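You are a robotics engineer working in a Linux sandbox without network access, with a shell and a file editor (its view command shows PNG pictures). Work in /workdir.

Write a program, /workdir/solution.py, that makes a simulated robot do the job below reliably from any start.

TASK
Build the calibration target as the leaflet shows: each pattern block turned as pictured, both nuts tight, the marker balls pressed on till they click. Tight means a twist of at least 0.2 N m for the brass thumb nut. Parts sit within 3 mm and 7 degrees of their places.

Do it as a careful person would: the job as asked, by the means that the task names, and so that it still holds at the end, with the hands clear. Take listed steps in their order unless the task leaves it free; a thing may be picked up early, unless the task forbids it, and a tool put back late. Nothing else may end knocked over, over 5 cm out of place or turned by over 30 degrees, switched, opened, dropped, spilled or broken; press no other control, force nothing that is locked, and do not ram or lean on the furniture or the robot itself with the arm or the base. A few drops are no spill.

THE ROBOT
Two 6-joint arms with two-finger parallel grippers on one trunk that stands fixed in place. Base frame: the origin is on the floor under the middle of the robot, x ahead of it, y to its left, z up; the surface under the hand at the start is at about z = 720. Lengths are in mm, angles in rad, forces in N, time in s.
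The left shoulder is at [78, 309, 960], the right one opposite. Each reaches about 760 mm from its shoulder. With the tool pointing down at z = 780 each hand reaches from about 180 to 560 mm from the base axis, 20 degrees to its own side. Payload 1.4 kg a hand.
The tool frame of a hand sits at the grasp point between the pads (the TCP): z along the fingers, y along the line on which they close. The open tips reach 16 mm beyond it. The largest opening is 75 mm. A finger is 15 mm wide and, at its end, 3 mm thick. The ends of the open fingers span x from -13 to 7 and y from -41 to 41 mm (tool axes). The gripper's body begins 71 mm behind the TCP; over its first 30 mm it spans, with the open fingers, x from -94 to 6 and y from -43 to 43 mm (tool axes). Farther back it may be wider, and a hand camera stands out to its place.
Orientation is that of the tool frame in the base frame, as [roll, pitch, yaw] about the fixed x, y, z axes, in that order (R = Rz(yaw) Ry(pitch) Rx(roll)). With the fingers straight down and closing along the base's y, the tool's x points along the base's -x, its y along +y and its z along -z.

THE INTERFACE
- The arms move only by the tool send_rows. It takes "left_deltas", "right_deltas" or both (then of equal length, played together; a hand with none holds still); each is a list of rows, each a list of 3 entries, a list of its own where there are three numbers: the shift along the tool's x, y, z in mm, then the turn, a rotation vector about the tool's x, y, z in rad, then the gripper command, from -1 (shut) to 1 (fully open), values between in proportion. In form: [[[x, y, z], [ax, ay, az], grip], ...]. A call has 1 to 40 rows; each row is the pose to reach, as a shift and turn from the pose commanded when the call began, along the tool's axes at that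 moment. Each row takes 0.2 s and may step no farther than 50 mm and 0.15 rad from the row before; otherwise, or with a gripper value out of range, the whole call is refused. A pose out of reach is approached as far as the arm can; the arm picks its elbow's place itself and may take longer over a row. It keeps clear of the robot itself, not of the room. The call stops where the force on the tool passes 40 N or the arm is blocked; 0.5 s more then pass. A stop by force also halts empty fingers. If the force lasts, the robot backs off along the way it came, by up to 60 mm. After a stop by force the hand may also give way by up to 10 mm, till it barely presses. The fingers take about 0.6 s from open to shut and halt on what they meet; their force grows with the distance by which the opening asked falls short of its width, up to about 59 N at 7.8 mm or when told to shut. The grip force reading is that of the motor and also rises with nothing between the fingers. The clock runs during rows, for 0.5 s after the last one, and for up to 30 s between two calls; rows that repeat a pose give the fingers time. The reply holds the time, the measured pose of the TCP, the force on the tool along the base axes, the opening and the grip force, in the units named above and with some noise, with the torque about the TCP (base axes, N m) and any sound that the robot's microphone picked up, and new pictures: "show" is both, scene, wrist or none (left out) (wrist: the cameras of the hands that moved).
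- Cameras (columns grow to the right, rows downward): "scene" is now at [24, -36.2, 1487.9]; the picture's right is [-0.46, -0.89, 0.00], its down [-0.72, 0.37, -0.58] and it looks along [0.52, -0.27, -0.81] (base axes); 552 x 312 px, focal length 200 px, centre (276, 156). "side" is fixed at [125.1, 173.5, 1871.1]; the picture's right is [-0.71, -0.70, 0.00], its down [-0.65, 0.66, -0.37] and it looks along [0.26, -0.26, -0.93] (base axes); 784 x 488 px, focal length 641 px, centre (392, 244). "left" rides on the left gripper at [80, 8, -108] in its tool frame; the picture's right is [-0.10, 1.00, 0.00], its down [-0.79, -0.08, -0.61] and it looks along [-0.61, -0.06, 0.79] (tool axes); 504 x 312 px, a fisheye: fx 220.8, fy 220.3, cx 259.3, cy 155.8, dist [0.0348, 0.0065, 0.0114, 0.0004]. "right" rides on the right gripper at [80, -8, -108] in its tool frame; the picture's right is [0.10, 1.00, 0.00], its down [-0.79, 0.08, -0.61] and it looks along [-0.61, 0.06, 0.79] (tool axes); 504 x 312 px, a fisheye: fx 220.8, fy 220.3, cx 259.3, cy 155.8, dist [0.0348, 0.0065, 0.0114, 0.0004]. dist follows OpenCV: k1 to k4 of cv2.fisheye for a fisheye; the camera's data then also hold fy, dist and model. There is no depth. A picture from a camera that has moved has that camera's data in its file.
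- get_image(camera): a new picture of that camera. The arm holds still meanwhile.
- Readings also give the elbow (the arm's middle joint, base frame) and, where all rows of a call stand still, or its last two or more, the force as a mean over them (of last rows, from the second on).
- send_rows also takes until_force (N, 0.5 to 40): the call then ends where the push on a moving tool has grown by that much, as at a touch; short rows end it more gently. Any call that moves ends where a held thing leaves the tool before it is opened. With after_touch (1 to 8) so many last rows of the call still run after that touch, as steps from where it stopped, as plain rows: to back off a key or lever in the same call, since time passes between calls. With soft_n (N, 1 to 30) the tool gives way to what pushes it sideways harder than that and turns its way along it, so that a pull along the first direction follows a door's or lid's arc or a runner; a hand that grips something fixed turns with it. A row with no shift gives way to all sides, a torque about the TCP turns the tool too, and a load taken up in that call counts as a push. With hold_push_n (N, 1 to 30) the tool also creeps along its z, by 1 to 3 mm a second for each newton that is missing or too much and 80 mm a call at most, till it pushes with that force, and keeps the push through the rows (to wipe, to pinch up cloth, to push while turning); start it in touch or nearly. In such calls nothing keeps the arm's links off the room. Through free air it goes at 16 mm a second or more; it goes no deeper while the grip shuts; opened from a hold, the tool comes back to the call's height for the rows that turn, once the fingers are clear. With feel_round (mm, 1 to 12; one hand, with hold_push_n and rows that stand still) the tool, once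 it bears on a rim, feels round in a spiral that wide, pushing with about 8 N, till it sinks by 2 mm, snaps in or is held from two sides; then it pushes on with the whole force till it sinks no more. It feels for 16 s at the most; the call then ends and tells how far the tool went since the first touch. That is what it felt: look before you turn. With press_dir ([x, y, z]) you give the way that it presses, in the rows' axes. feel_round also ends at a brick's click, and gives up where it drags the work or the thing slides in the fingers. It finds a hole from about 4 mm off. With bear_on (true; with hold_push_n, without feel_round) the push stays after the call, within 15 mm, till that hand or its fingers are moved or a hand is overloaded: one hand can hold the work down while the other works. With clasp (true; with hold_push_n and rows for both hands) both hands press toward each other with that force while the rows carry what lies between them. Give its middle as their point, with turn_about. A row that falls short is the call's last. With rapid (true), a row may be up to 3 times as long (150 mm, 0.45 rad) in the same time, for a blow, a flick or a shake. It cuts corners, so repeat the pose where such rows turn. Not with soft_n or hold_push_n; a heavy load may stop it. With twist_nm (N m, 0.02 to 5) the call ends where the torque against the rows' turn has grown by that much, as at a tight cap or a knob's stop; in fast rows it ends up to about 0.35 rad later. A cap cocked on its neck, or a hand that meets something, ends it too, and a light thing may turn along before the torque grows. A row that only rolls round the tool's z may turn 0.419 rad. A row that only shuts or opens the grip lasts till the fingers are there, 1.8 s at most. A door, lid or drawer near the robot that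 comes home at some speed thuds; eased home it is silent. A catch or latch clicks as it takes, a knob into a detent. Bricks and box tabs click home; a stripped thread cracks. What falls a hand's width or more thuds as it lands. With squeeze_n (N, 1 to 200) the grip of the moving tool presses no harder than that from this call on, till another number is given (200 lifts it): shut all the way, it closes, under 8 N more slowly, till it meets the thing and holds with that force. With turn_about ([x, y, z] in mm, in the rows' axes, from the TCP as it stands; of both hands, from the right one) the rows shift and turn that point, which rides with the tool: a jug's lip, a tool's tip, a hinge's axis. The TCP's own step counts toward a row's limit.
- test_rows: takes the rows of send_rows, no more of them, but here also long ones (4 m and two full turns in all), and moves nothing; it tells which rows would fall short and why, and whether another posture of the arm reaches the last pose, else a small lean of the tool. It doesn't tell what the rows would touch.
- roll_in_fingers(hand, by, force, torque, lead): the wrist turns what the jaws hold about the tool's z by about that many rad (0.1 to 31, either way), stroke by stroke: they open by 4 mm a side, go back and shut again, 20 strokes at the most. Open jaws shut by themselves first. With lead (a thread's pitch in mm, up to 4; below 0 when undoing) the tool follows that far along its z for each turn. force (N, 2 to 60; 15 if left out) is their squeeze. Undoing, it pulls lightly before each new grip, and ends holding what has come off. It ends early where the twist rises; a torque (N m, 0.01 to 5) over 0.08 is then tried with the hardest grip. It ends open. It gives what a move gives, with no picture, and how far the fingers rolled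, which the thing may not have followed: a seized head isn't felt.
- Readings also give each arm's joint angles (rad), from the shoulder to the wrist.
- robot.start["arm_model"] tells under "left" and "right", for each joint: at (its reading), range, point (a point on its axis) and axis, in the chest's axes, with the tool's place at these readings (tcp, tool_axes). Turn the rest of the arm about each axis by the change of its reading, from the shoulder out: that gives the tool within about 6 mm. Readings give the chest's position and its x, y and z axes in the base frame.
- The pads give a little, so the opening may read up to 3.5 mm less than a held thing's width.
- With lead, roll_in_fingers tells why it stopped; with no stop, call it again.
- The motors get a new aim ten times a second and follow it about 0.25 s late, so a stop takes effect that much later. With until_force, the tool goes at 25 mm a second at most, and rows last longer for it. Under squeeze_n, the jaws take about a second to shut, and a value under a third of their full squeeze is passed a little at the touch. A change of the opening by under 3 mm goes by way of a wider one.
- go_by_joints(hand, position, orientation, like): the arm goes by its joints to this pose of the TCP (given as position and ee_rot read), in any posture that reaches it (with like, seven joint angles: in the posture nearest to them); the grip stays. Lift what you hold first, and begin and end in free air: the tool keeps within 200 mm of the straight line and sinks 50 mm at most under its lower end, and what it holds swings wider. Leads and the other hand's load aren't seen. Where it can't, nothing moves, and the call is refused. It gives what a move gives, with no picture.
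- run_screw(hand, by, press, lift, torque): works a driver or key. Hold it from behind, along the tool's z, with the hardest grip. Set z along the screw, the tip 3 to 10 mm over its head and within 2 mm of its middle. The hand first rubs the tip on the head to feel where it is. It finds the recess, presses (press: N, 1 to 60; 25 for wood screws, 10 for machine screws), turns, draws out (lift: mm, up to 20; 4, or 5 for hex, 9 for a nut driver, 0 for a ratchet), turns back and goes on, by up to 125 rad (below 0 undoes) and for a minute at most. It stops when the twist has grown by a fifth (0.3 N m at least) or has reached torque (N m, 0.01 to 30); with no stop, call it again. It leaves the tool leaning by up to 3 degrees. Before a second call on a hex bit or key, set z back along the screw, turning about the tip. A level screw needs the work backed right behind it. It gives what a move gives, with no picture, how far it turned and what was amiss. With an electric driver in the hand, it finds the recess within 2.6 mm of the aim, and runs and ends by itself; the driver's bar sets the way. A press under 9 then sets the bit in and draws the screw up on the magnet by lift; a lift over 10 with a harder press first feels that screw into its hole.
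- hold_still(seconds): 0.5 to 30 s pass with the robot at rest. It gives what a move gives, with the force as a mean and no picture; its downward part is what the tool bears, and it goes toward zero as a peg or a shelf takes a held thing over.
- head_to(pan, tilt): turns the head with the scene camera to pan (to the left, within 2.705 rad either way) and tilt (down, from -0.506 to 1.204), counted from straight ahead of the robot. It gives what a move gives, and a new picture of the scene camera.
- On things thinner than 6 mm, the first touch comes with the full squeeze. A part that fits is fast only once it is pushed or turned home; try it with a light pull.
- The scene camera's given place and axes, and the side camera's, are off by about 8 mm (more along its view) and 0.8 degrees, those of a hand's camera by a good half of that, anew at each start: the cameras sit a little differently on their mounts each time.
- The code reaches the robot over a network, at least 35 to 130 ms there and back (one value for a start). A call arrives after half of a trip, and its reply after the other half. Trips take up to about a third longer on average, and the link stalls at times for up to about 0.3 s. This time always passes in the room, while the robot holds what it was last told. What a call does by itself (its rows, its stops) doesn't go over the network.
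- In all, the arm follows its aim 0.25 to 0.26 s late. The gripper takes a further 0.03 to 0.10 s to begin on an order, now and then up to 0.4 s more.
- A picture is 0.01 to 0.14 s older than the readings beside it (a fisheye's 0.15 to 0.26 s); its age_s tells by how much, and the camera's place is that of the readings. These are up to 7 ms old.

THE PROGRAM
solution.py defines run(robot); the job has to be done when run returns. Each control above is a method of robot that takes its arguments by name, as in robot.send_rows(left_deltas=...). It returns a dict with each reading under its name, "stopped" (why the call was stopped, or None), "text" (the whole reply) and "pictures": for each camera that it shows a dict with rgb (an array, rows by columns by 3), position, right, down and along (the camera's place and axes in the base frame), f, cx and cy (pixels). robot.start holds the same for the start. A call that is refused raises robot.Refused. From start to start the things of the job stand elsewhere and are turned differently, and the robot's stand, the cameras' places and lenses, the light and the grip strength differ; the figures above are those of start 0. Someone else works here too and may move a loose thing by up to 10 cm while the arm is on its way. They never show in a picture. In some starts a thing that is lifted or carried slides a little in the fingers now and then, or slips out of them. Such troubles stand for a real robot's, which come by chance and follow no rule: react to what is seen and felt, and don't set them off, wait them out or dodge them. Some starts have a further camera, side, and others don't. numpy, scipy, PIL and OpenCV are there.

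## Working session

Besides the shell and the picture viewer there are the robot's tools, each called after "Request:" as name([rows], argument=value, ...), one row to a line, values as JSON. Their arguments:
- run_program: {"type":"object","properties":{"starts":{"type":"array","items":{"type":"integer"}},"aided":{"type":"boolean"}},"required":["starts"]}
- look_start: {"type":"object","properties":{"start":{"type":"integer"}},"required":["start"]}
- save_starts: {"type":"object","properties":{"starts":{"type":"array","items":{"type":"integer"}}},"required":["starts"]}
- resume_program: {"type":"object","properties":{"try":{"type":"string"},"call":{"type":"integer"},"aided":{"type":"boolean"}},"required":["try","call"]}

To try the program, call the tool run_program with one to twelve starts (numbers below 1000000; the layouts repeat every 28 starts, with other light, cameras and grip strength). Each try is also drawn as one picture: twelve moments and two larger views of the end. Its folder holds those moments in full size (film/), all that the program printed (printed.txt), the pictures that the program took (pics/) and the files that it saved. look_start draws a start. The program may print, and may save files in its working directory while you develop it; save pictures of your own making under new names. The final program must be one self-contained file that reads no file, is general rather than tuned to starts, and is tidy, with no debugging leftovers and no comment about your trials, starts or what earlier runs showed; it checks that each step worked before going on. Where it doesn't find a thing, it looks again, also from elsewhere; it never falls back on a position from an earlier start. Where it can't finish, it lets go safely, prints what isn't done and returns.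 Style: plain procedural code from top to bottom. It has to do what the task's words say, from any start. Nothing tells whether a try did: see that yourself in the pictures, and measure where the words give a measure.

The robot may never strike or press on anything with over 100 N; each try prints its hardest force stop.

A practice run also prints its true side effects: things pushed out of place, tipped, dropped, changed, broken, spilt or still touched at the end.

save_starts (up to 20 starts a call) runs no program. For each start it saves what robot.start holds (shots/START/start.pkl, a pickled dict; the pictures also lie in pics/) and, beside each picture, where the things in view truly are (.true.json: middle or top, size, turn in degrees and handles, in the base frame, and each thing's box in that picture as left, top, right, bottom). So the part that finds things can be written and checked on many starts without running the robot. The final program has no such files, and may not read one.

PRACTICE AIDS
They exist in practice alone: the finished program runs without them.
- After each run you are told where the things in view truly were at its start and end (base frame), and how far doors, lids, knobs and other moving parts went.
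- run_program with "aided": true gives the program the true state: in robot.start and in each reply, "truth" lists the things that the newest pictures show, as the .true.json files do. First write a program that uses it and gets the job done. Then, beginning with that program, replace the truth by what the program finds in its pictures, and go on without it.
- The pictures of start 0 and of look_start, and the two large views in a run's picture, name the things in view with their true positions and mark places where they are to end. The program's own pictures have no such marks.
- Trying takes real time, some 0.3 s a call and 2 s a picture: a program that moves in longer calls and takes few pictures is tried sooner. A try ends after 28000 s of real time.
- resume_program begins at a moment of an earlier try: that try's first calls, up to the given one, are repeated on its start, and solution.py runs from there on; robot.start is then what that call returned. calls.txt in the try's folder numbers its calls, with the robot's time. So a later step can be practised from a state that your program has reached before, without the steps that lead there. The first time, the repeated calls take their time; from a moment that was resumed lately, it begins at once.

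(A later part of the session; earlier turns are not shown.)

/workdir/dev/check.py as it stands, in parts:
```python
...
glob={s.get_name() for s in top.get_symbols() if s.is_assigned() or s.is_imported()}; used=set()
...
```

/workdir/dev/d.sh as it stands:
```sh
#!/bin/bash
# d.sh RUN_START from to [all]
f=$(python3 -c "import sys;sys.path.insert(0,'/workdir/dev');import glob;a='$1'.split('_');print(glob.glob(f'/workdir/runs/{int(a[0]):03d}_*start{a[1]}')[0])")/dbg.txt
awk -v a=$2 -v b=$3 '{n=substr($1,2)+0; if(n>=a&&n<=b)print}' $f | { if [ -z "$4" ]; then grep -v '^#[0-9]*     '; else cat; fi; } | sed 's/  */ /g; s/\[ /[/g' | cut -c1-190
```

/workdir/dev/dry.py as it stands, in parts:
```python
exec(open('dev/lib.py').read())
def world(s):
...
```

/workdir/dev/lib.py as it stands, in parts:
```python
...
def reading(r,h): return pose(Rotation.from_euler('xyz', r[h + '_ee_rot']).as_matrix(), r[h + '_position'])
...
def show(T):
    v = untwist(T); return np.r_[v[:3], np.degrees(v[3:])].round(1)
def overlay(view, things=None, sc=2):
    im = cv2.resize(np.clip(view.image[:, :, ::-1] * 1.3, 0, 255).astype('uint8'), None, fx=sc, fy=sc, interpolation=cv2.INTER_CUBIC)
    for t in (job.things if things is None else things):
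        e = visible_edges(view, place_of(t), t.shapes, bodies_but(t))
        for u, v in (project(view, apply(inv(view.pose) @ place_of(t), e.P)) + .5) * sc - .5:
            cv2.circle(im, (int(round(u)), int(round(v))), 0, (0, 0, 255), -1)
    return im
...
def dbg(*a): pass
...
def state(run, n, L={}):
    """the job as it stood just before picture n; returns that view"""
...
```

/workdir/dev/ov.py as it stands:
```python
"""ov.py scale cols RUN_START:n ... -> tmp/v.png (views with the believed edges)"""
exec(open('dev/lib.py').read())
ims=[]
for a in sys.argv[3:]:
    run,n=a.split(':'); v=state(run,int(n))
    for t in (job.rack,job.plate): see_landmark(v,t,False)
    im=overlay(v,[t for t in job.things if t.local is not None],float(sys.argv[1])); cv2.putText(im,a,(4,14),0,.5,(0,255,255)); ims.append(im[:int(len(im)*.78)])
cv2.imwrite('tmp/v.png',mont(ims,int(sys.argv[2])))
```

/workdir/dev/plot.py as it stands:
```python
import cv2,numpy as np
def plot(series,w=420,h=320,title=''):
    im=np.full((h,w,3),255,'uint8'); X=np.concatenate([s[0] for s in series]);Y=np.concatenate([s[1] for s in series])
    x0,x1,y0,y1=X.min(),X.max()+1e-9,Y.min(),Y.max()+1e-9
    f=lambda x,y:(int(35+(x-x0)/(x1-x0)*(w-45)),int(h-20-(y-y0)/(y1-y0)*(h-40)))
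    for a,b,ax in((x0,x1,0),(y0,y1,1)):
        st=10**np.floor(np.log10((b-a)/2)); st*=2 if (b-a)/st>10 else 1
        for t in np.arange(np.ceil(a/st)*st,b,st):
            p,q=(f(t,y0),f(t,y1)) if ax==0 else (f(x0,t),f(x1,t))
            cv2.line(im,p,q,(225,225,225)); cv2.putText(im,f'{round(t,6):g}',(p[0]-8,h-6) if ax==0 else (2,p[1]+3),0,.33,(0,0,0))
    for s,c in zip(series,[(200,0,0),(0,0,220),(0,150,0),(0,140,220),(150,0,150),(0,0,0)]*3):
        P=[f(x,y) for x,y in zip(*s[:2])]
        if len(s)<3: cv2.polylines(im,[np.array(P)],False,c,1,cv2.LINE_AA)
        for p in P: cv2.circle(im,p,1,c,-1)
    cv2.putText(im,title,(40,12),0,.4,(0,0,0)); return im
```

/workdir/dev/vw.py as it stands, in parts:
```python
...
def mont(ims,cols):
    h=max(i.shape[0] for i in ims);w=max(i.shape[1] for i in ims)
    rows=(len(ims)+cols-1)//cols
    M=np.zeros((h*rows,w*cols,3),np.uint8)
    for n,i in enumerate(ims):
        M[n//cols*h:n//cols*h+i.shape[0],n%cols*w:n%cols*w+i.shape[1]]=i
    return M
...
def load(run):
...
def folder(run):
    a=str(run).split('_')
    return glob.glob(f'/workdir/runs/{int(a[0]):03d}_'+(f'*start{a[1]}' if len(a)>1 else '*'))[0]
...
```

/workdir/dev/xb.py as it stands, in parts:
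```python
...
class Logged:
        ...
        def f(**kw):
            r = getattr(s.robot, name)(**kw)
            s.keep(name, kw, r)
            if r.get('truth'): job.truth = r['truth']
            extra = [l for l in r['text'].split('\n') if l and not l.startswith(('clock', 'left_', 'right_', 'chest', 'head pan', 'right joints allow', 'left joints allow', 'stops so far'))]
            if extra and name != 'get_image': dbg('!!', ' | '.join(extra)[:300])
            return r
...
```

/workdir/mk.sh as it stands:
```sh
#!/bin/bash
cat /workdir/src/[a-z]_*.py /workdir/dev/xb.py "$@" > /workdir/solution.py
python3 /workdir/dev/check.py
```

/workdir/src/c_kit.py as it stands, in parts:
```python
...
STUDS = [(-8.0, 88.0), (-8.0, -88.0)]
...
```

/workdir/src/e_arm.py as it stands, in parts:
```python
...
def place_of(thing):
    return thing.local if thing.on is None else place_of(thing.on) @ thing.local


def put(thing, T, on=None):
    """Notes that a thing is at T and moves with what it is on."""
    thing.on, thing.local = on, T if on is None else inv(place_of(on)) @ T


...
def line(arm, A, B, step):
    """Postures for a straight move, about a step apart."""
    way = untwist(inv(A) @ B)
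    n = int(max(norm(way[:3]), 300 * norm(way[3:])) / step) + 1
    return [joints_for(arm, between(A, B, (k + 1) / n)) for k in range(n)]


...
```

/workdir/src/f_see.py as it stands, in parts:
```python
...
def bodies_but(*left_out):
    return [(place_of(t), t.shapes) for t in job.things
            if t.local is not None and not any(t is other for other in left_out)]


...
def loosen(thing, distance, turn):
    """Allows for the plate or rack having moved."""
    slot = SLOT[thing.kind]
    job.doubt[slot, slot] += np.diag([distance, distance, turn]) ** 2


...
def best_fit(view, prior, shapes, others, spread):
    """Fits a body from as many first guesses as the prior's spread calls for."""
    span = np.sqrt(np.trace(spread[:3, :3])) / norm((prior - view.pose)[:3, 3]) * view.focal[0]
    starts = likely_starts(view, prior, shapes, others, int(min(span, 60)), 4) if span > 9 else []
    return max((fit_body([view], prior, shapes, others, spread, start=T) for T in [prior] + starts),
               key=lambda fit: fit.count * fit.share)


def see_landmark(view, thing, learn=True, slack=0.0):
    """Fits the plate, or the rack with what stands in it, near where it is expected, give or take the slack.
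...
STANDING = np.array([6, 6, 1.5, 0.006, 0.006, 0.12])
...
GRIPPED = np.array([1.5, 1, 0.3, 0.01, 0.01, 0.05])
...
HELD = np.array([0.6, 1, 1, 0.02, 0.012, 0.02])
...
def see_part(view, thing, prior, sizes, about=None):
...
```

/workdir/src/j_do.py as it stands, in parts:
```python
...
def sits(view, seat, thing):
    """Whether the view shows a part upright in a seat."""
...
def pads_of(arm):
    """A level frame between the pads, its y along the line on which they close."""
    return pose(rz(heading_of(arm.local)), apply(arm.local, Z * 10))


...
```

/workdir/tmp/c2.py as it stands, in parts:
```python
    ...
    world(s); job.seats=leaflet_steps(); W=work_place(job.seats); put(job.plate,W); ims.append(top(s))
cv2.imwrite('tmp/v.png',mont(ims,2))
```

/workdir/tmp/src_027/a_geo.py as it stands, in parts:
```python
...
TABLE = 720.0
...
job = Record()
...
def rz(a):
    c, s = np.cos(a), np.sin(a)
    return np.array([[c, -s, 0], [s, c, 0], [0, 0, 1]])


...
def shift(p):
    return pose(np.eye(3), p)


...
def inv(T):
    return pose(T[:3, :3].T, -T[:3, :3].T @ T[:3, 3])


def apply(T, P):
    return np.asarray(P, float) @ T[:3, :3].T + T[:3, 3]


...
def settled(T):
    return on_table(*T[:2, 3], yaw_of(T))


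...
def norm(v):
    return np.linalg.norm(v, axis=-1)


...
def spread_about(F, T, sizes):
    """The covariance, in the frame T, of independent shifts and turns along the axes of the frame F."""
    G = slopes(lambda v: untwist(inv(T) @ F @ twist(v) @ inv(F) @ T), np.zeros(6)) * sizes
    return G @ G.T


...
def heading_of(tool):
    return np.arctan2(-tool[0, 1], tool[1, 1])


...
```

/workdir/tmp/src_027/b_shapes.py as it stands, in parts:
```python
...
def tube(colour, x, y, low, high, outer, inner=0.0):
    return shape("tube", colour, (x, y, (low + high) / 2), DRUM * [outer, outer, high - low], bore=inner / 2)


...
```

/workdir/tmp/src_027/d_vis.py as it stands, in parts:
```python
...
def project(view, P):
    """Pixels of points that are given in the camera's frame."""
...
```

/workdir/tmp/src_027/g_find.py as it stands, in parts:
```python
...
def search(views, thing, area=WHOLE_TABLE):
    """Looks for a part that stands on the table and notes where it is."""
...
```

```bash
cd /workdir && dev/d.sh 30_130 39 60 a; echo; dev/d.sh 30_130 494 516 a; echo; dev/d.sh 30_121 773 835
```

```text
#39 MOVE bar white right 0.33 tilt 16 [411.8 -32.1 9.4] -> [310. 27.4 720. ] clock 110.5 cpu 63
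#41 rack 0.96/142 [486.2 216.2 723. 0.3 -0. -28. ] 
#41 plate 1.00/345 [598. -93.8 720.9 0.3 -0.1 0.6] 
#41 bar 0.99/431 [-0.6 2.4 1. 0.2 0. -0. ]
#41 bar 0.99/431 [-0. 0. 1. 0.2 0. -0. ]
#41 block 0.00/0 [0. 0. 0. 0. 0. 0.]
#43 rack 1.00/85 [485.3 215.3 720.7 0.1 0.1 -28. ] 
#43 plate 0.97/353 [596.6 -95.1 720. 0.2 0.2 0.5] 
#43 bar 0.99/453 [-0.7 -0.6 0.3 0.1 0. -0.1]
#45 rack 1.00/23 [485.7 215.1 719.9 0. -0. -27.9] 
#45 plate 0.95/308 [596.1 -95.6 720.2 -0.1 0.3 0.3] 
#45 bar 0.96/451 [-0.2 0.3 0.2 0. 0. 0. ]
#45 grip miss [0. -1.1 -1.2]
#47 rack 1.00/25 [485.4 215.3 719.9 -0. 0. -28. ] 
#47 plate 0.94/303 [596.3 -95.1 720.1 -0.1 0.3 0.4] 
#47 bar 0.99/417 [0. 0.1 0.2 0. 0.1 0.2]
#47 gripped 21.3 [0.1 0.1 0.3 -0. 0. -0. ]
#49 !! stopped in row 20 (right hand): the held thing left the tool; the commanded pose is now the measured one
#50 RELAX True [-0.1 -0.1 -0.1 0. -0. 0. ]
#50 SETBACK the right arm was stopped
#55 rack 0.00/0 [486.2 214.8 720. -0. -0. -28. ] 
#57 rack 0.95/411 [487.2 213.6 720.9 -0.1 0.4 -27.8] 
#57 plate 0.00/0 [597.3 -96.7 720. 0. -0. 0.3] 
#59 rack 0.94/198 [486.7 213.4 721.2 0.1 0.2 -27.6] 
#59 plate 0.00/0 [597.4 -96.9 720. -0. -0. 0.3] 
#59 bar 0.00/0 [-0. -0. 0. 0. 0. 0.]
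#59 sits 0.00/0 [0. 0. 0. 0. 0. 0.]
#59 bar 0.89/275 [1. -0.4 2.1 -0.5 0.2 -0.3]
#59 bar 0.80/351 [0.1 0.3 2. 0. 0.2 0.2]
#59 bar 0.18/55 [2.9 0.2 0.5 0. -0. 0.4]
#59 bar 0.57/216 [0.1 2. 0.7 -0.1 0.1 0.4]
#59 bar 0.75/219 [-0.2 -1.5 1.6 -0.2 0.1 -0.2]
#59 bar 0.55/252 [-0.8 0.3 0.8 -0.2 0.1 0.3]
#59 search bar white [0.45, 0.26] [320.2 16.6 720. 0. 0. 160.2]
#59 MOVE bar white right 0.23 tilt 16 [320.2 16.6 160.2] -> [310. 27.4 720. ] clock 170.8 cpu 84

#494 plate 0.95/735 [443.4 -132.9 720.5 0.1 0.1 -0.4] 
#494 block 0.78/98 [-0.2 0.2 -1.1 -0.3 0.5 -0.3]
#494 sits 0.78/98 [-0.2 0.2 -1.1 -0.3 0.5 -0.3]
#494 MOVE block purple right 0.17 tilt 16 [428.6 -394.4 -143. ] -> [385.1 -178.6 734.5] clock 1141.3 cpu 131
#496 plate 1.00/54 [443.4 -134.9 717.9 -0.2 0.2 -0.5] 
#496 block 1.00/143 [0.6 -0.4 -1.5 -0.1 0.1 -0.6]
#496 block 0.72/103 [0. -0.1 -0. -0. 0. -0.1]
#496 block 0.78/112 [-0. -0. -0. -0. 0. -0.1]
#496 block 0.72/103 [-0. -0. -0. -0. 0. -0.1]
#496 block 1.00/143 [0. -0. -1.5 -0.1 0.1 -0. ]
#498 plate 1.00/51 [442.5 -133.4 717.6 -0.3 0.2 -0.2] 
#498 block 1.00/155 [0.1 1.6 -1.4 -0.1 0.1 0.2]
#498 block 0.74/115 [0.1 -0.2 -0. -0. 0. -0.2]
#498 block 0.81/126 [-0. -0.1 -0. -0. 0. -0.1]
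#498 block 0.74/115 [0. -0.1 0. 0. 0. -0.2]
#500 plate 1.00/21 [440.9 -133.1 718.7 -0.1 0.2 -0.3] 
#500 block 0.97/174 [-0. 0.4 -0. -0. 0. -0.1]
#500 grip miss [1.6 2.6 2.7]
#502 plate 1.00/25 [440.9 -132.9 718.8 -0.1 0.2 -0.3] 
#502 block 0.97/177 [-0.2 0.7 -0. -0. 0. 0.2]
#502 grip miss [-1.9 -1.8 -0.9]
#504 plate 1.00/23 [441.1 -133.2 718.9 -0.1 0.2 -0.4] 
#504 block 0.99/149 [-0.2 -0.1 -0. -0.1 0.2 0.6]
#504 gripped 30.9 [0.6 -0.1 -0.6 -0.3 -0.1 -0.5]
#507 !! stopped in row 6 (right hand): the held thing left the tool; the commanded pose is now the measured one
#508 RELAX True [0.2 -0.1 0. -0. 0. 0. ]
#508 SETBACK the right arm was stopped
#512 plate 0.86/640 [443.5 -134.4 719.6 0. -0. -0.4] 
#514 plate 0.81/510 [442.4 -132.4 719.9 0.1 -0. -0.1] 
#516 plate 0.81/427 [442.6 -132.6 720.1 0.1 -0.1 -0. ] 
#516 block 0.62/63 [0.1 -0.2 -0.7 -0. 0.8 1.2]
#516 sits 0.62/63 [0.1 -0.2 -0.7 -0. 0.8 1.2]
#516 MOVE block yellow right 0.61 tilt 41 [637.8 -412.6 114.1] -> [435. -397.6 720. ] clock 1190.8 cpu 137

#773 search level lime [0.68] [640.1 -249.5 720. 0. 0. -0. ]
#773 MOVE level lime right 0.44 tilt 33 [640.1 -249.5 -0. ] -> [497.9 -33.9 735. ] clock 1561.4 cpu 119
#779 grip miss [1.6 0.6 -0.9]
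#781 gripped 24.4 [-1.3 -0.3 1.1 -0.3 -0.6 0.3]
#786 at [-1.1 -0.9 10.7 -0.4 0.9 0.2] [1. -1. 1.] 
#788 at [0.6 -0.3 10.5 0. 0.2 0.2] [0. 0. 1.] 
#790 at [0.4 -0.1 7.7 -0.1 0.2 0.2] [-0. -1. 4.] 
#792 at [0.2 -0.3 7.5 0. 0.2 0.2] [-4. -1. 8.] 
#792 RETRY level
#795 at [-0.5 -0.4 9. -0.3 0.1 0.3] [-0. 0. 1.] 
#797 at [-0.4 -0.5 6.9 -0.2 0.1 0.3] [-1. -3. 5.] 
#799 at [-0.5 -0.7 6.7 -0.4 0. 0.3] [-3. -2. 6.] 
#799 RETRY level
#802 at [-1.7 -1.7 8.2 -0.4 0.5 -0. ] [-1. -1. 2.] 
#804 at [-1. -0.7 9.7 -0.2 0.4 -0.1] [0. -0. 0.] 
#806 at [-0.5 -0.2 7.1 -0.1 0.2 -0.1] [-2. -2. 4.] 
#808 at [-0.5 -0.3 6.9 -0.1 0.2 -0.1] [-4. -3. 7.] 
#808 RETRY level
#811 at [1.1 1.7 9.5 -0.1 0.3 -0.1] [-0. 0. 1.] 
#813 at [-0.7 -0.4 7.8 -0.3 0.7 -0.1] [-1. -1. 1.] 
#815 at [-0.8 -0.5 7.4 -0.5 0.5 0.1] [-2. -1. 0.] 
#817 at [1.1 2. 11.6 -0.3 0.3 0. ] [-1. -1. 0.] 
#819 at [5.3 4.9 8.3 0.4 -0.8 -0. ] [-1. -0. 4.] 
#821 at [7.1 6.1 8.3 0.7 -1.2 -0. ] [-2. -1. 5.] 
#821 RETRY level
#824 at [-2.4 -0.8 8. -0.6 1.1 0.1] [-1. -1. 2.] 
#826 at [1. 0.7 10.8 -0.1 0.1 0. ] [0. 0. 1.] 
#828 at [-2.2 -0.8 9.4 -0.2 0.7 0.1] [-0. -1. 2.] 
#830 at [-1.7 -1.1 1.8 -0.4 0.5 0.2] [-1. 0. 1.] 
#832 at [-1.2 -0.7 1.5 -0.4 0.3 0.2] [-1. -2. 4.] 
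```

```bash
cd /workdir && cat > dev/hv.py <<'EOF'
"""hv.py cols w sc RUN:n ... held part close-ups with believed edges"""
exec(open('dev/lib.py').read())
ims=[]; w,sc=int(sys.argv[2]),int(sys.argv[3])
for a in sys.argv[4:]:
    run,n=a.split(':'); v=state(run,int(n)); arm=v.arm; t=arm.load
    for lm in (job.rack,job.plate): see_landmark(v,lm,False)
    if t:
        prior=arm.local@t.gripped; f=see_part(v,t,prior,HELD,pads_of(arm)); put(t,f.pose,arm); print(a,'%.2f/%d'%(f.share,f.count),show(inv(pads_of(arm))@f.pose))
    c=project(v,apply(inv(v.pose)@arm.local,[[0,0,22]]))[0].astype(int)
    im=overlay(v,[t for t in job.things if t.local is not None],sc)[max(c[1]-w,0)*sc:(c[1]+w)*sc,(c[0]-w)*sc:(c[0]+w)*sc].copy(); cv2.putText(im,a,(4,14),0,.5,(0,255,255)); ims.append(cv2.resize(im,(2*w*sc,2*w*sc)))
cv2.imwrite('tmp/v.png',mont(ims,int(sys.argv[1])))
EOF
python3 dev/hv.py 3 45 5 30_121:237 30_121:246 30_121:250 30_121:166 30_121:408 30_121:832; dev/d.sh 30_121 233 250 a
```

```text
30_121:246 0.94/49 [  0.4  -0.3 -13.3   0.1   0.1  30. ]
30_121:250 0.92/49 [  0.3  -0.3 -13.3   0.4   0.4  30. ]
30_121:166 0.56/36 [ -0.5  -0.1 -14.9   0.8   0.8  14.9]
30_121:408 0.92/46 [  0.2  -0.5 -13.   -0.    0.4 -15.2]
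30_121:832 0.88/30 [  1.6  -0.3 -16.7  -0.3   0.5  -0.1]
#233 nut 1.00/66 [-0.9 0.2 -0.9 -0. 0.1 0. ]
#235 nut 1.00/74 [-1.2 0.4 -0.2 -0. 0. 0. ]
#235 grip miss [0. 0.2 -0.3]
#237 nut 0.96/52 [-1. -0.4 -0.1 0. 0. -0.1]
#237 gripped 23.2 [-0.2 -0.4 0.3 -0.2 -0.3 0. ]
#240 rack 0.95/260 [476.1 326.2 721.7 0.3 0.1 23.6] 
#240 plate 0.99/605 [436.4 -0.6 720.6 0.2 -0.1 -1.1] 
#240 nut 0.94/50 [0.2 0.1 -0.1 0.7 -0. -0. ]
#242 rack 0.97/200 [476.5 325.6 721.3 0.1 -0.1 23.4] 
#242 plate 0.96/730 [436.4 -1. 720.6 0.2 -0.1 -1.1] 
#242 nut 0.92/49 [0.1 0. -0.1 -0.1 -0.1 0. ]
#242 at [-0.9 -0.7 17. -0.6 -0.3 0.1] [-0. 0. 1.] 
#244 rack 0.96/197 [476.2 325.8 720.8 0.1 -0. 23.4] 
#244 plate 0.95/737 [436.2 -1. 720.4 0.2 -0.1 -1. ] 
#244 nut 0.90/46 [0.2 0.1 -0.1 -0.1 -0. 0. ]
#244 at [-1.2 -0.9 16.2 -0.3 0.3 0.1] [1. -1. 2.] 
#246 rack 0.96/196 [476.8 325.6 720.6 0.1 -0. 23.3] 
#246 plate 0.96/737 [436.1 -1.1 720.3 0.1 -0. -1.2] 
#246 nut 0.94/49 [0.1 0.1 -0.1 -0.2 -0. 0. ]
#246 at [-0.5 -1. 15.9 -0.1 0.2 0.3] [1. -0. 1.] 
#248 rack 0.99/164 [476.3 326.3 720.5 0.1 -0. 23.3] 
#248 plate 0.99/755 [435.6 -0.8 720.3 0.2 -0. -1.1] 
#248 nut 0.94/50 [0.1 -0.1 -0.2 -0. -0.1 0. ]
#248 at [-1.1 -1.8 6.7 -0.4 0.4 0.2] [0. -1. 2.] 
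#250 rack 0.99/165 [476.2 326.1 720.4 0.1 0.1 23.2] 
#250 plate 0.99/756 [435.6 -0.8 720. 0.2 -0. -1.1] 
#250 nut 0.92/49 [0.1 -0. -0.1 0.1 -0.1 0. ]
#250 at [-1.2 -1.7 6.7 -0.3 0.5 0.1] [-0. -1. 4.] 
```

View /workdir/tmp/v.png

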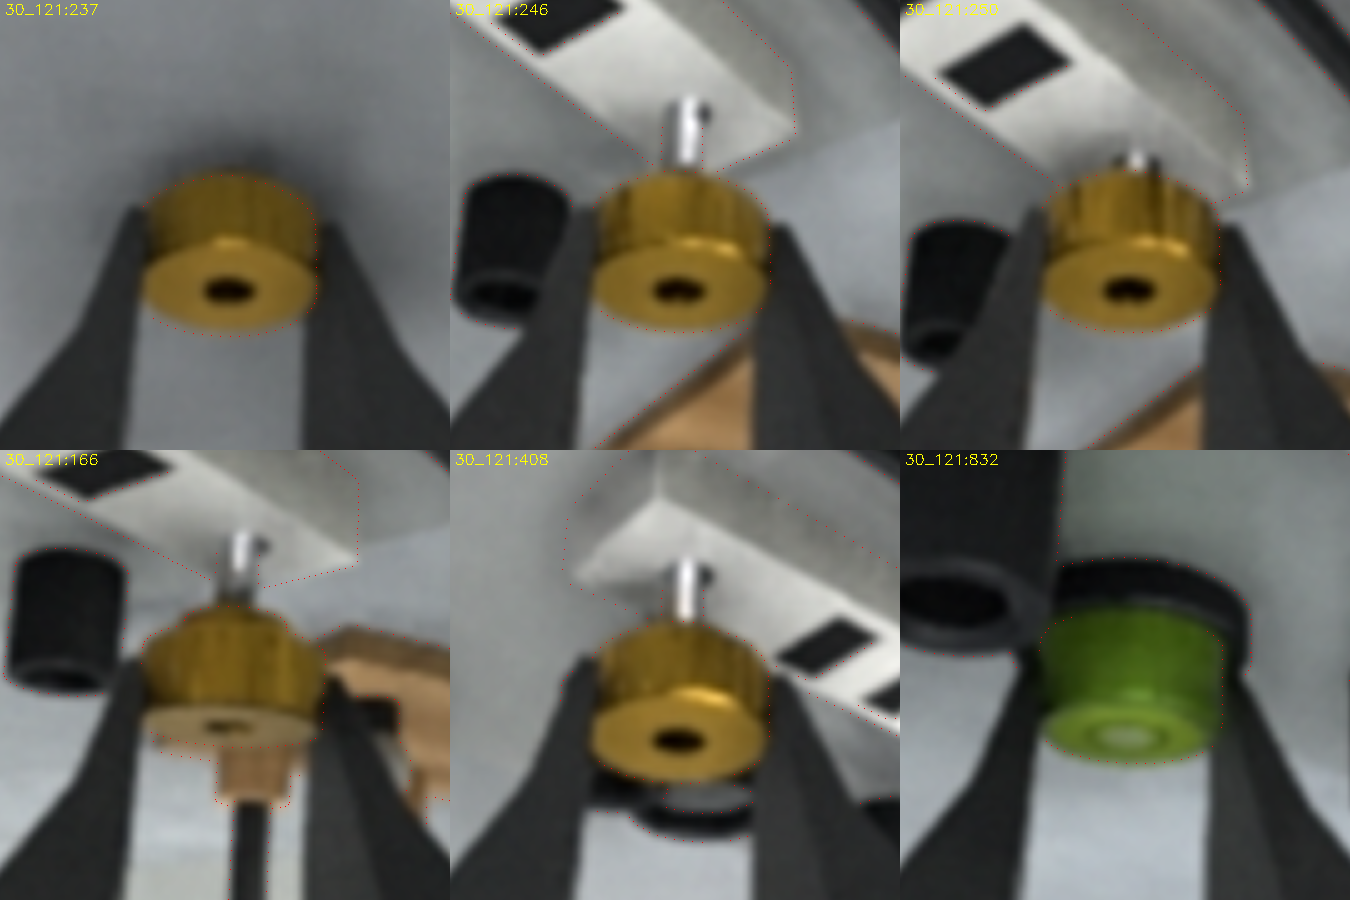

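```bash
cd /workdir && cat > dev/ins.py <<'EOF'
"""ins.py RUN.. : in-seat offsets along/across the sight line, landing heights"""
exec(open('dev/lib.py').read())
import re
from collections import defaultdict
vec=lambda l:np.array([float(x) for x in re.search(r'\[(.*?)\]',l)[1].split()])
def log(d):
    f=open(d+'/log.pkl','rb'); out=[]
    try:
        while 1: out.append(pickle.load(f))
    except EOFError: return out
E=defaultdict(list); LD=defaultdict(list); F=defaultdict(list)
for d in sorted(sum((glob.glob(f'runs/{int(a):03d}_*') for a in sys.argv[1:]),[])):
    G=log(d)
    for blk in re.split(r'\n(?=#\d+ (?:MOVE|PULL))',open(d+'/dbg.txt').read())[1:]:
        L=[l for l in blk.split('\n') if '   at [' in l or 'RETRY' in l or 'MOVE' in l]
        if len(L)<2: continue
        k,h=L[0].split()[2],L[0].split()[4]
        def rel(l):
            n=int(l.split()[0][1:]); T=reading(G[n-1]['r'],h); v=vec(l); tilt=np.degrees(np.arctan2(-T[2,0],-T[2,2]))
            return np.r_[rz(-heading_of(T))@v[:3],tilt]
        F[k].append(rel(L[1]))
        for a,b in zip(L,L[1:]):
            if 'RETRY' in b: LD[k].append(rel(a))
        if 'SETBACK' not in blk and 'at [' in L[-1]: E[k].append((d[5:]+h[0],rel(L[-1])))
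for k in E:
    A=np.array([e for _,e in E[k]]); print(k,len(A),'seat',np.median(A,0),A.std(0),'first',np.median(F[k],0)[:3],np.std(F[k],0)[:3])
    if LD[k]: print('    landings',len(LD[k]),np.median(LD[k],0),np.std(LD[k],0))
    if k in ('nut','level'): print('   ',*['%.1f,%.1f,%.1f,t%d;'%tuple(e) for _,e in E[k]])
EOF
python3 dev/ins.py 30; echo; python3 dev/ins.py 27 25
```

```text
bar 4 seat [ 1.16  0.4  -0.5  14.87] [0.35 0.44 0.25 1.41] first [-2.59  1.69 27.45] [1.09 0.71 0.82]
nut 8 seat [-1.11 -0.31  6.35 22.21] [0.76 0.23 0.48 4.44] first [-2.18  0.42 14.85] [0.92 0.38 1.07]
    landings 20 [-0.26 -0.17 12.3  25.94] [2.06 0.71 0.87 7.81]
    -1.1,-0.1,6.2,t25; -2.6,0.1,7.5,t22; -2.0,-0.6,6.8,t22; 0.0,-0.4,5.8,t14; -1.4,-0.4,6.5,t22; -0.5,0.0,6.2,t13; -1.0,-0.2,6.2,t26; -1.1,-0.4,6.5,t18;
block 19 seat [-0.3   0.21 -0.2  15.93] [0.73 0.28 0.78 2.59] first [-1.06  0.51 10.9 ] [0.94 1.46 1.25]
    landings 2 [-1.01  0.14  8.05 23.62] [0.09 0.21 0.25 0.4 ]
level 4 seat [-0.72  0.38  1.05 24.51] [0.53 0.23 0.23 3.24] first [-1.39 -0.49  9.7 ] [0.62 0.42 1.53]
    landings 4 [-0.27 -0.2   7.2  30.77] [4.14 1.08 0.62 0.53]
    0.1,0.5,0.9,t22; -1.4,-0.1,1.5,t30; -0.7,0.4,1.1,t22; -0.7,0.4,1.0,t26;
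post 23 seat [-0.06 -0.04 -0.9  26.83] [1.16 0.26 0.43 7.35] first [-1.77 -1.88 23.2 ] [0.98 0.82 1.82]
    landings 6 [-0.01  0.16 18.45 32.21] [0.27 0.26 0.67 8.19]
ball 20 seat [ 2.43  0.19 -0.1  31.64] [1.23 0.6  1.01 6.89] first [-0.79 -1.96  9.35] [1.07 1.18 1.79]
    landings 1 [ 4.31  1.22  7.9  39.08] [0. 0. 0. 0.]

bar 15 seat [ 0.59 -0.1  -0.5  16.62] [0.67 0.58 0.54 5.28] first [-2.27  1.3  32.4 ] [0.85 2.38 3.66]
    landings 5 [ 0.78 -1.14 25.3  17.14] [1.66 2.47 0.76 3.75]
nut 28 seat [-1.28 -0.32  6.05 16.68] [0.74 0.3  0.53 5.98] first [-1.93  0.53 18.9 ] [2.52 1.24 4.15]
    landings 27 [ 1.84  0.22 12.2  24.7 ] [2.25 0.92 1.05 3.27]
    -0.3,-0.2,5.4,t15; -0.9,-0.2,6.0,t16; -1.8,-0.5,6.6,t13; -1.3,0.0,6.0,t27; -1.7,-0.3,6.5,t18; 0.9,-0.1,4.4,t18; -0.2,-0.4,5.6,t28; -0.4,-0.1,5.3,t16; -0.8,-0.6,6.1,t15; -0.0,0.1,5.1,t18; -1.6,-0.6,6.1,t35; -0.1,0.2,5.3,t14; -1.3,-0.6,6.2,t15; -1.4,-0.1,5.8,t32; -0.4,-0.8,5.7,t16; -2.0,-0.6,6.6,t18; -1.4,-0.3,6.3,t10; -1.3,-0.1,6.0,t19; -1.3,-0.4,6.3,t11; -2.1,-0.3,6.5,t23; 0.4,0.2,6.4,t14; -1.1,-0.8,6.2,t16; -1.5,-0.3,5.9,t23; -1.9,-0.6,6.7,t15; -1.7,-0.1,6.1,t23; -0.9,-0.1,5.9,t14; -1.2,-0.4,5.7,t22; -1.6,-0.9,6.8,t14;
block 71 seat [ 0.07 -0.   -0.5  17.71] [0.78 0.34 0.7  8.27] first [-1.12  0.09 15.5 ] [2.63 2.59 3.97]
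    landings 175 [ 0.64 -1.    8.2  29.35] [3.24 2.2  1.21 7.53]
level 12 seat [ 0.45  0.03  0.75 21.31] [0.95 0.27 1.15 7.83] first [-1.13  0.6  14.15] [3.67 1.33 4.45]
    0.2,-0.0,1.7,t14; 0.9,0.2,-2.7,t15; 1.1,0.1,0.7,t27; 0.7,0.5,0.3,t16; 2.4,0.4,-0.8,t24; -0.6,0.1,1.3,t19; -0.7,-0.3,1.5,t30; 0.1,-0.1,0.5,t11; 1.7,-0.1,0.8,t14; -0.5,-0.1,1.3,t22; -0.6,0.3,0.8,t23; 0.8,-0.5,0.6,t39;
post 72 seat [-0.15 -0.03 -0.9  28.15] [1.31 0.28 0.79 8.11] first [-1.23 -0.75 28.1 ] [2.01 1.05 2.81]
    landings 15 [ 6.55 -0.2  20.7  45.22] [ 3.42  1.4   6.54 10.19]
ball 57 seat [ 2.46 -0.05 -0.3  31.55] [1.42 0.83 0.66 7.29] first [-0.52 -0.74 15.15] [1.5  1.09 2.66]
```

```bash
cd /workdir && dev/d.sh 30_121 923 990; dev/d.sh 30_130 724 762; dev/d.sh 30_121 1038 1066
```

```text
#923 sits 0.98/91 [0.1 0.2 0.3 -0.2 -0.5 -0. ]
#923 MOVE post red left 0.41 tilt 24 [488.4 384.8 23.3] -> [504.7 53.7 734.8] clock 1805.5 cpu 134
#929 grip miss [1.1 -1.3 0.5]
#931 gripped 10.8 [-4.4 -0. -1.6 0.1 -0.1 0.5]
#936 at [-2. 0.2 22.7 0.5 0.7 0.1] [1. -0. 1.] 
#938 at [-1.9 1.7 22.8 -0.1 0.5 0.4] [-3. 1. -0.] 
#940 at [1. -0.5 24.9 0.3 -0.3 0.3] [0. -0. 1.] 
#942 at [0.6 -0.2 20.4 0.2 0.2 0.3] [-1. 0. 3.] 
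#944 at [-0.1 0.1 18.4 0.3 0.2 0.3] [-1. -0. 2.] 
#944 RETRY post
#947 at [0.6 -0.6 25.2 0.1 -0.2 0.5] [0. -0. 1.] 
#949 at [0.1 -0. 18.6 0. 0.4 0.5] [-0. 0. 2.] 
#951 at [-0.1 0. 18.3 0. 0.4 0.5] [-1. 1. 3.] 
#951 RETRY post
#954 at [-0.3 -0.3 24.3 -0.1 -0.1 0.5] [-2. 0. 1.] 
#956 at [-0. 0.2 18.4 -0.1 0.4 0.5] [-1. 0. 3.] 
#958 at [-0.7 0.4 14.1 -0.2 0.6 0.5] [-1. 0. 1.] 
#960 at [-0.2 0.2 -0.8 0.2 0.3 0.5] [-1. 0. 3.] 
#964 sits 0.91/53 [-0. -0. -1. -0.2 0.2 0. ]
#964 MOVE post blue left 0.37 tilt 25 [528.9 286.1 23.1] -> [483.9 98.7 734.2] clock 1870.8 cpu 139
#970 grip miss [1.3 -0.4 0.1]
#972 gripped 10.8 [-1.7 0. -0.2 -0.2 0.2 0.3]
#977 at [-1.3 -1.2 23.2 0.1 0.4 -0.1] [-0. -0. 1.] 
#979 at [-1.4 1.1 23.3 -0.3 0.6 0.4] [-0. -0. 2.] 
#981 at [-0.8 1.3 24.3 0.2 0.3 0.3] [-1. -1. 1.] 
#983 at [-0.5 0.7 17.4 -0. 0.8 0.5] [-0. -1. 0.] 
#985 SLID 0.34/17 0.51/33 [1. 0.2 -0.8 -0.4 7.8 0.2]
#985 at [-4.4 2.7 -0.7 3.8 7.7 0.7] [-1. 0. 3.] 
#989 sits 0.99/82 [0. 0.1 -1. 0. -0. -0. ]
#989 MOVE ball pearl left 0.44 tilt 33 [430.1 358.4 23.2] -> [477.9 -71.4 790.2] clock 1912.0 cpu 142
#724 sits 1.00/103 [-0. 0. -0.5 -0.1 0. -0. ]
#724 MOVE post red left 0.82 tilt 40 [563.6 291.7 -28. ] -> [509.2 -73.1 734.1] clock 1577.8 cpu 159
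#731 grip miss [-0.4 1.9 2.7]
#733 grip miss [-0.8 0.8 1.9]
#735 gripped 10.7 [-0.3 0.1 -2. -0. 0.3 -0.3]
#740 at [-1.7 0.7 19.9 0.6 0.4 0.1] [0. -0. 1.] 
#742 at [1.2 1.1 22.2 -0.1 -0.1 0.2] [-0. -0. 1.] 
#744 at [1.2 0.2 20.6 -0.3 -0.2 0.2] [-1. 1. 2.] 
#746 at [0.8 0.2 20. -0.3 0. 0.1] [-2. 0. 4.] 
#746 RETRY post
#749 at [0.9 0.5 22.7 0.3 0.1 0.3] [0. -0. 2.] 
#751 at [-0. 0.5 19.4 0.3 0.4 0.2] [-2. 1. 3.] 
#753 at [-0.1 0.5 19.3 0.2 0.5 0.2] [-1. 1. 3.] 
#753 RETRY post
#756 at [0.8 0.1 23. 0.4 0.2 0.2] [-0. -0. 2.] 
#758 at [-0.6 0.9 15.7 0.5 0.7 0.3] [-2. 1. 1.] 
#760 at [-0.5 0.5 -0.2 0.1 0.7 0.2] [-1. -0. 3.] 
#1038 MOVE ball pearl left 0.75 tilt 40 [491. 214. 23.2] -> [500.3 -110.6 813.9] clock 1997.4 cpu 147
#1044 grip miss [2.4 2.1 0.3]
#1046 grip miss [0. 0.2 0.7]
#1048 gripped 19.6 [-0.6 -0. -0.6 -0.2 -0.4 0.1]
#1053 at [0.8 0.7 12.3 0.1 -0. 0.2] [-0. 0. 1.] snap
#1055 at [3. -1.5 8.3 -0.4 -0.7 0.3] [0. -1. 2.] 
#1057 at [3.9 -2.2 7.9 -0.5 -0.8 0.2] [-2. 1. 4.] 
#1057 RETRY ball
#1060 at [-0.8 0.3 10. 0.4 0.1 0.1] [-1. 0. 1.] 
#1062 at [-0.5 0.3 3. 0.4 0.1 0.2] [-0. 0. 2.] 
#1064 at [1.8 -1.8 2.4 -0.3 -0.4 0.2] [0. 0. 3.] 
#1065 !! heard: snap
#1066 at [1.4 -2.6 1.3 -0.5 -0.4 0. ] [-1. 0. 4.] snap
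```

```bash
cd /workdir && python3 dev/ov.py 1.5 2 30_130:512 30_130:514 30_130:516 30_130:568
```

```text
(no output)
```

View /workdir/tmp/v.png

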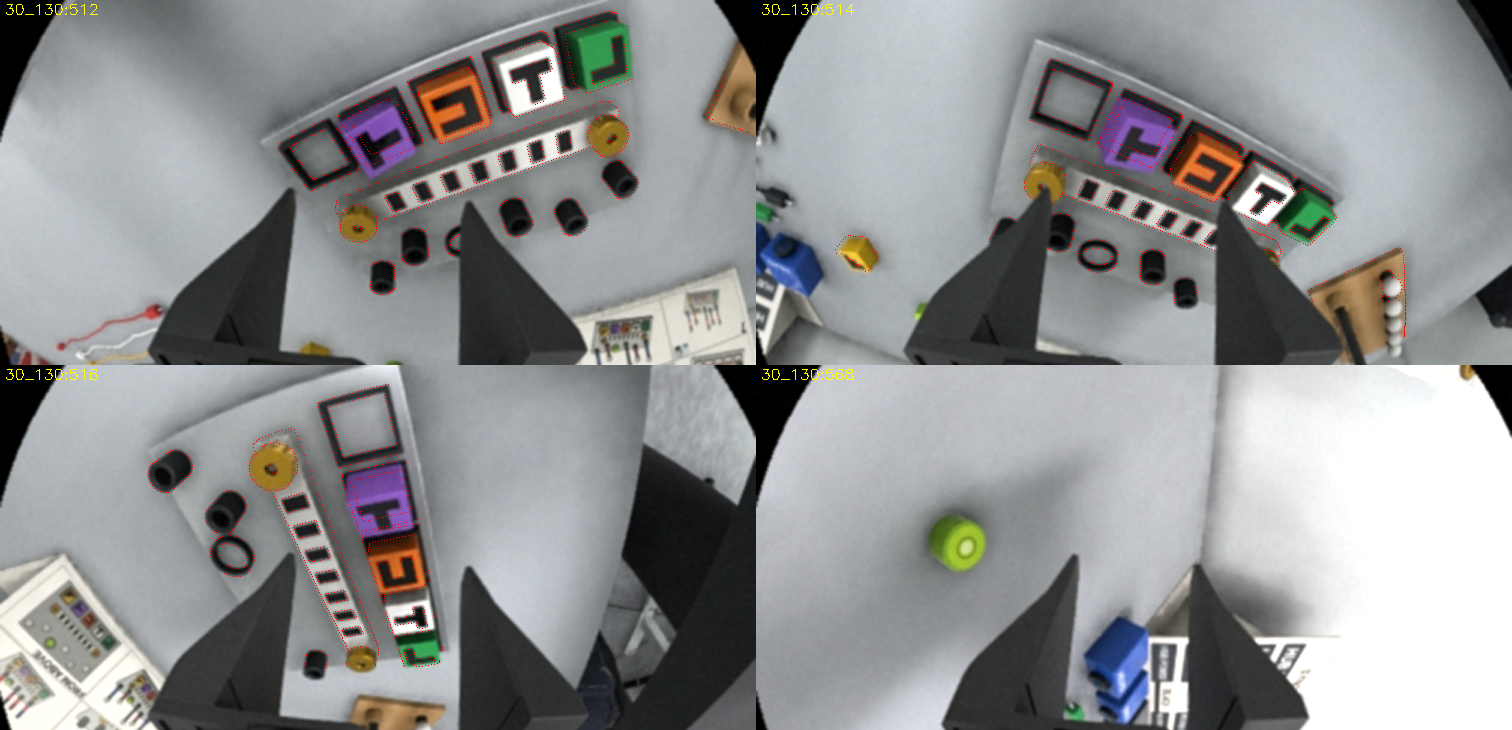

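```bash
cd /workdir
cat > tmp/n1.py <<'EOF'
exec(open('dev/lib.py').read())
import re
data=[]
for run in sys.argv[1:]:
    for blk in re.split(r'\n(?=#\d+ (?:MOVE|PULL))',open(folder(run)+'/dbg.txt').read())[1:]:
        L=blk.split('\n')
        if 'MOVE nut' not in L[0] or 'SETBACK' in blk or '   at [' not in blk: continue
        num=lambda l:int(l.split()[0][1:])
        g=[num(l) for l in L if 'gripped' in l][0]; hov=sorted({num(l) for l in L if '     nut' in l and num(l)>num(L[0])})[:2]; last=[num(l) for l in L if '   at [' in l][-1]
        v=state(run,last); idx=[t is v.arm.load for t in job.things].index(True); item=[]
        for n in hov+[g,last]:
            v=state(run,n)
            for lm in (job.rack,job.plate):
                if norm((place_of(lm)-v.arm.local)[:3,3])<330: loosen(lm,.3,.002); see_landmark(v,lm,n in hov)
            t=job.things[idx]; v.image=v.image.astype(np.float16)
            item.append((v,v.arm.local,place_of(t),bodies_but(t),place_of(job.plate)))
            v.arm=Record(local=v.arm.local); v.free=v.free>0
        data.append(item)
pickle.dump(data,open(f'tmp/n1_{sys.argv[1]}.pkl','wb'))
EOF
export OMP_NUM_THREADS=1 OPENBLAS_NUM_THREADS=1; (for s in 27_4 27_5 27_12 27_15 27_8 30_119 30_121; do python3 tmp/n1.py $s; done & for s in 27_16 27_20 27_22 27_25 27_27 30_130 30_135; do python3 tmp/n1.py $s; done; wait)
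cat > tmp/n2.py <<'EOF'
exec(open('dev/lib.py').read())
D=[i for f in sorted(glob.glob('tmp/n1_*.pkl')) for i in pickle.load(open(f,'rb'))]
for i in D:
    for v,*_ in i: v.image=v.image.astype(np.float32); v.free=v.free.astype(np.float32)
def fit(v,shapes,others,prior,sizes,about=None):
    about=shift(prior[:3,3]) if about is None else about
    return best_fit(v,prior,shapes,others,spread_about(about,prior,np.array(sizes)))
def trial(name,shapes,ST=STANDING,GR=GRIPPED):
    E=[]
    for i in D:
        T=i[0][2]
        for v,A,_,o,_ in i[:2]: T=fit(v,shapes,o,settled(T),ST).pose
        z=T[2,3]-TABLE
        v,A,_,o,_=i[2]; T=shift(-A[:3,1]*apply(inv(A)@T,Z*13)[1])@T; T=fit(v,shapes,o,T,GR,pads_of(v.arm)).pose; G=inv(A)@T
        v,A,_,o,P=i[3]; f=fit(v,shapes,o,A@G,HELD,pads_of(v.arm))
        e=min(((f.pose-P@shift([*s,28]))[:3,3] for s in STUDS),key=norm); E.append(np.r_[rz(-heading_of(A))@e,z,f.share])
    print(name,len(E),np.mean(E,0),np.std(E,0))
nut=lambda d=24.8,lo=4.3,hi=14.5,hole=0:[tube('brass',0,0,lo,hi,d,6),tube('brass',0,0,0,lo,14,6)]+([tube('black',0,0,hi,hi+.02,hole)] if hole else [])
trial('now',nut()); trial('25.2',nut(25.2)); trial('hi14',nut(25,4,14)); trial('hole',nut(25,4,14,6.6)); trial('hole14.5',nut(25,4.5,14.5,6.6)); trial('hole 5-15',nut(25,5,15,6.6))
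trial('z.7',nut(),ST=[6,6,.7,.006,.006,.12]); trial('z3',nut(),ST=[6,6,3,.006,.006,.12]); trial('gr',nut(),GR=[1,1,1,.01,.01,.05]); trial('gr2',nut(),GR=[2,1,2,.01,.01,.05])
EOF
python3 tmp/n2.py
```

```text
now 25 [-0.87 -0.32  6.28 -0.63  0.92] [0.85 0.28 0.52 0.28 0.06]
25.2 25 [-0.34 -0.28  5.91 -0.97  0.93] [0.81 0.28 0.52 0.29 0.07]
hi14 25 [-0.36 -0.29  6.32 -0.61  0.92] [0.82 0.27 0.52 0.27 0.07]
hole 25 [-0.02 -0.25  6.12 -0.88  0.93] [0.78 0.2  0.51 0.29 0.05]
hole14.5 25 [-0.48 -0.29  5.95 -1.01  0.94] [0.8  0.21 0.49 0.31 0.04]
hole 5-15 25 [-0.85 -0.3   5.75 -1.16  0.93] [0.78 0.22 0.47 0.33 0.05]
z.7 25 [-1.47 -0.37  6.7  -0.17  0.91] [1.12 0.31 0.64 0.08 0.06]
z3 25 [ 0.15 -0.24  5.55 -1.41  0.93] [0.6  0.25 0.45 0.61 0.05]
gr 25 [-0.52 -0.28  6.03 -0.63  0.92] [0.65 0.28 0.41 0.28 0.05]
gr2 25 [-0.2  -0.26  5.8  -0.63  0.92] [0.52 0.27 0.35 0.28 0.06]
```

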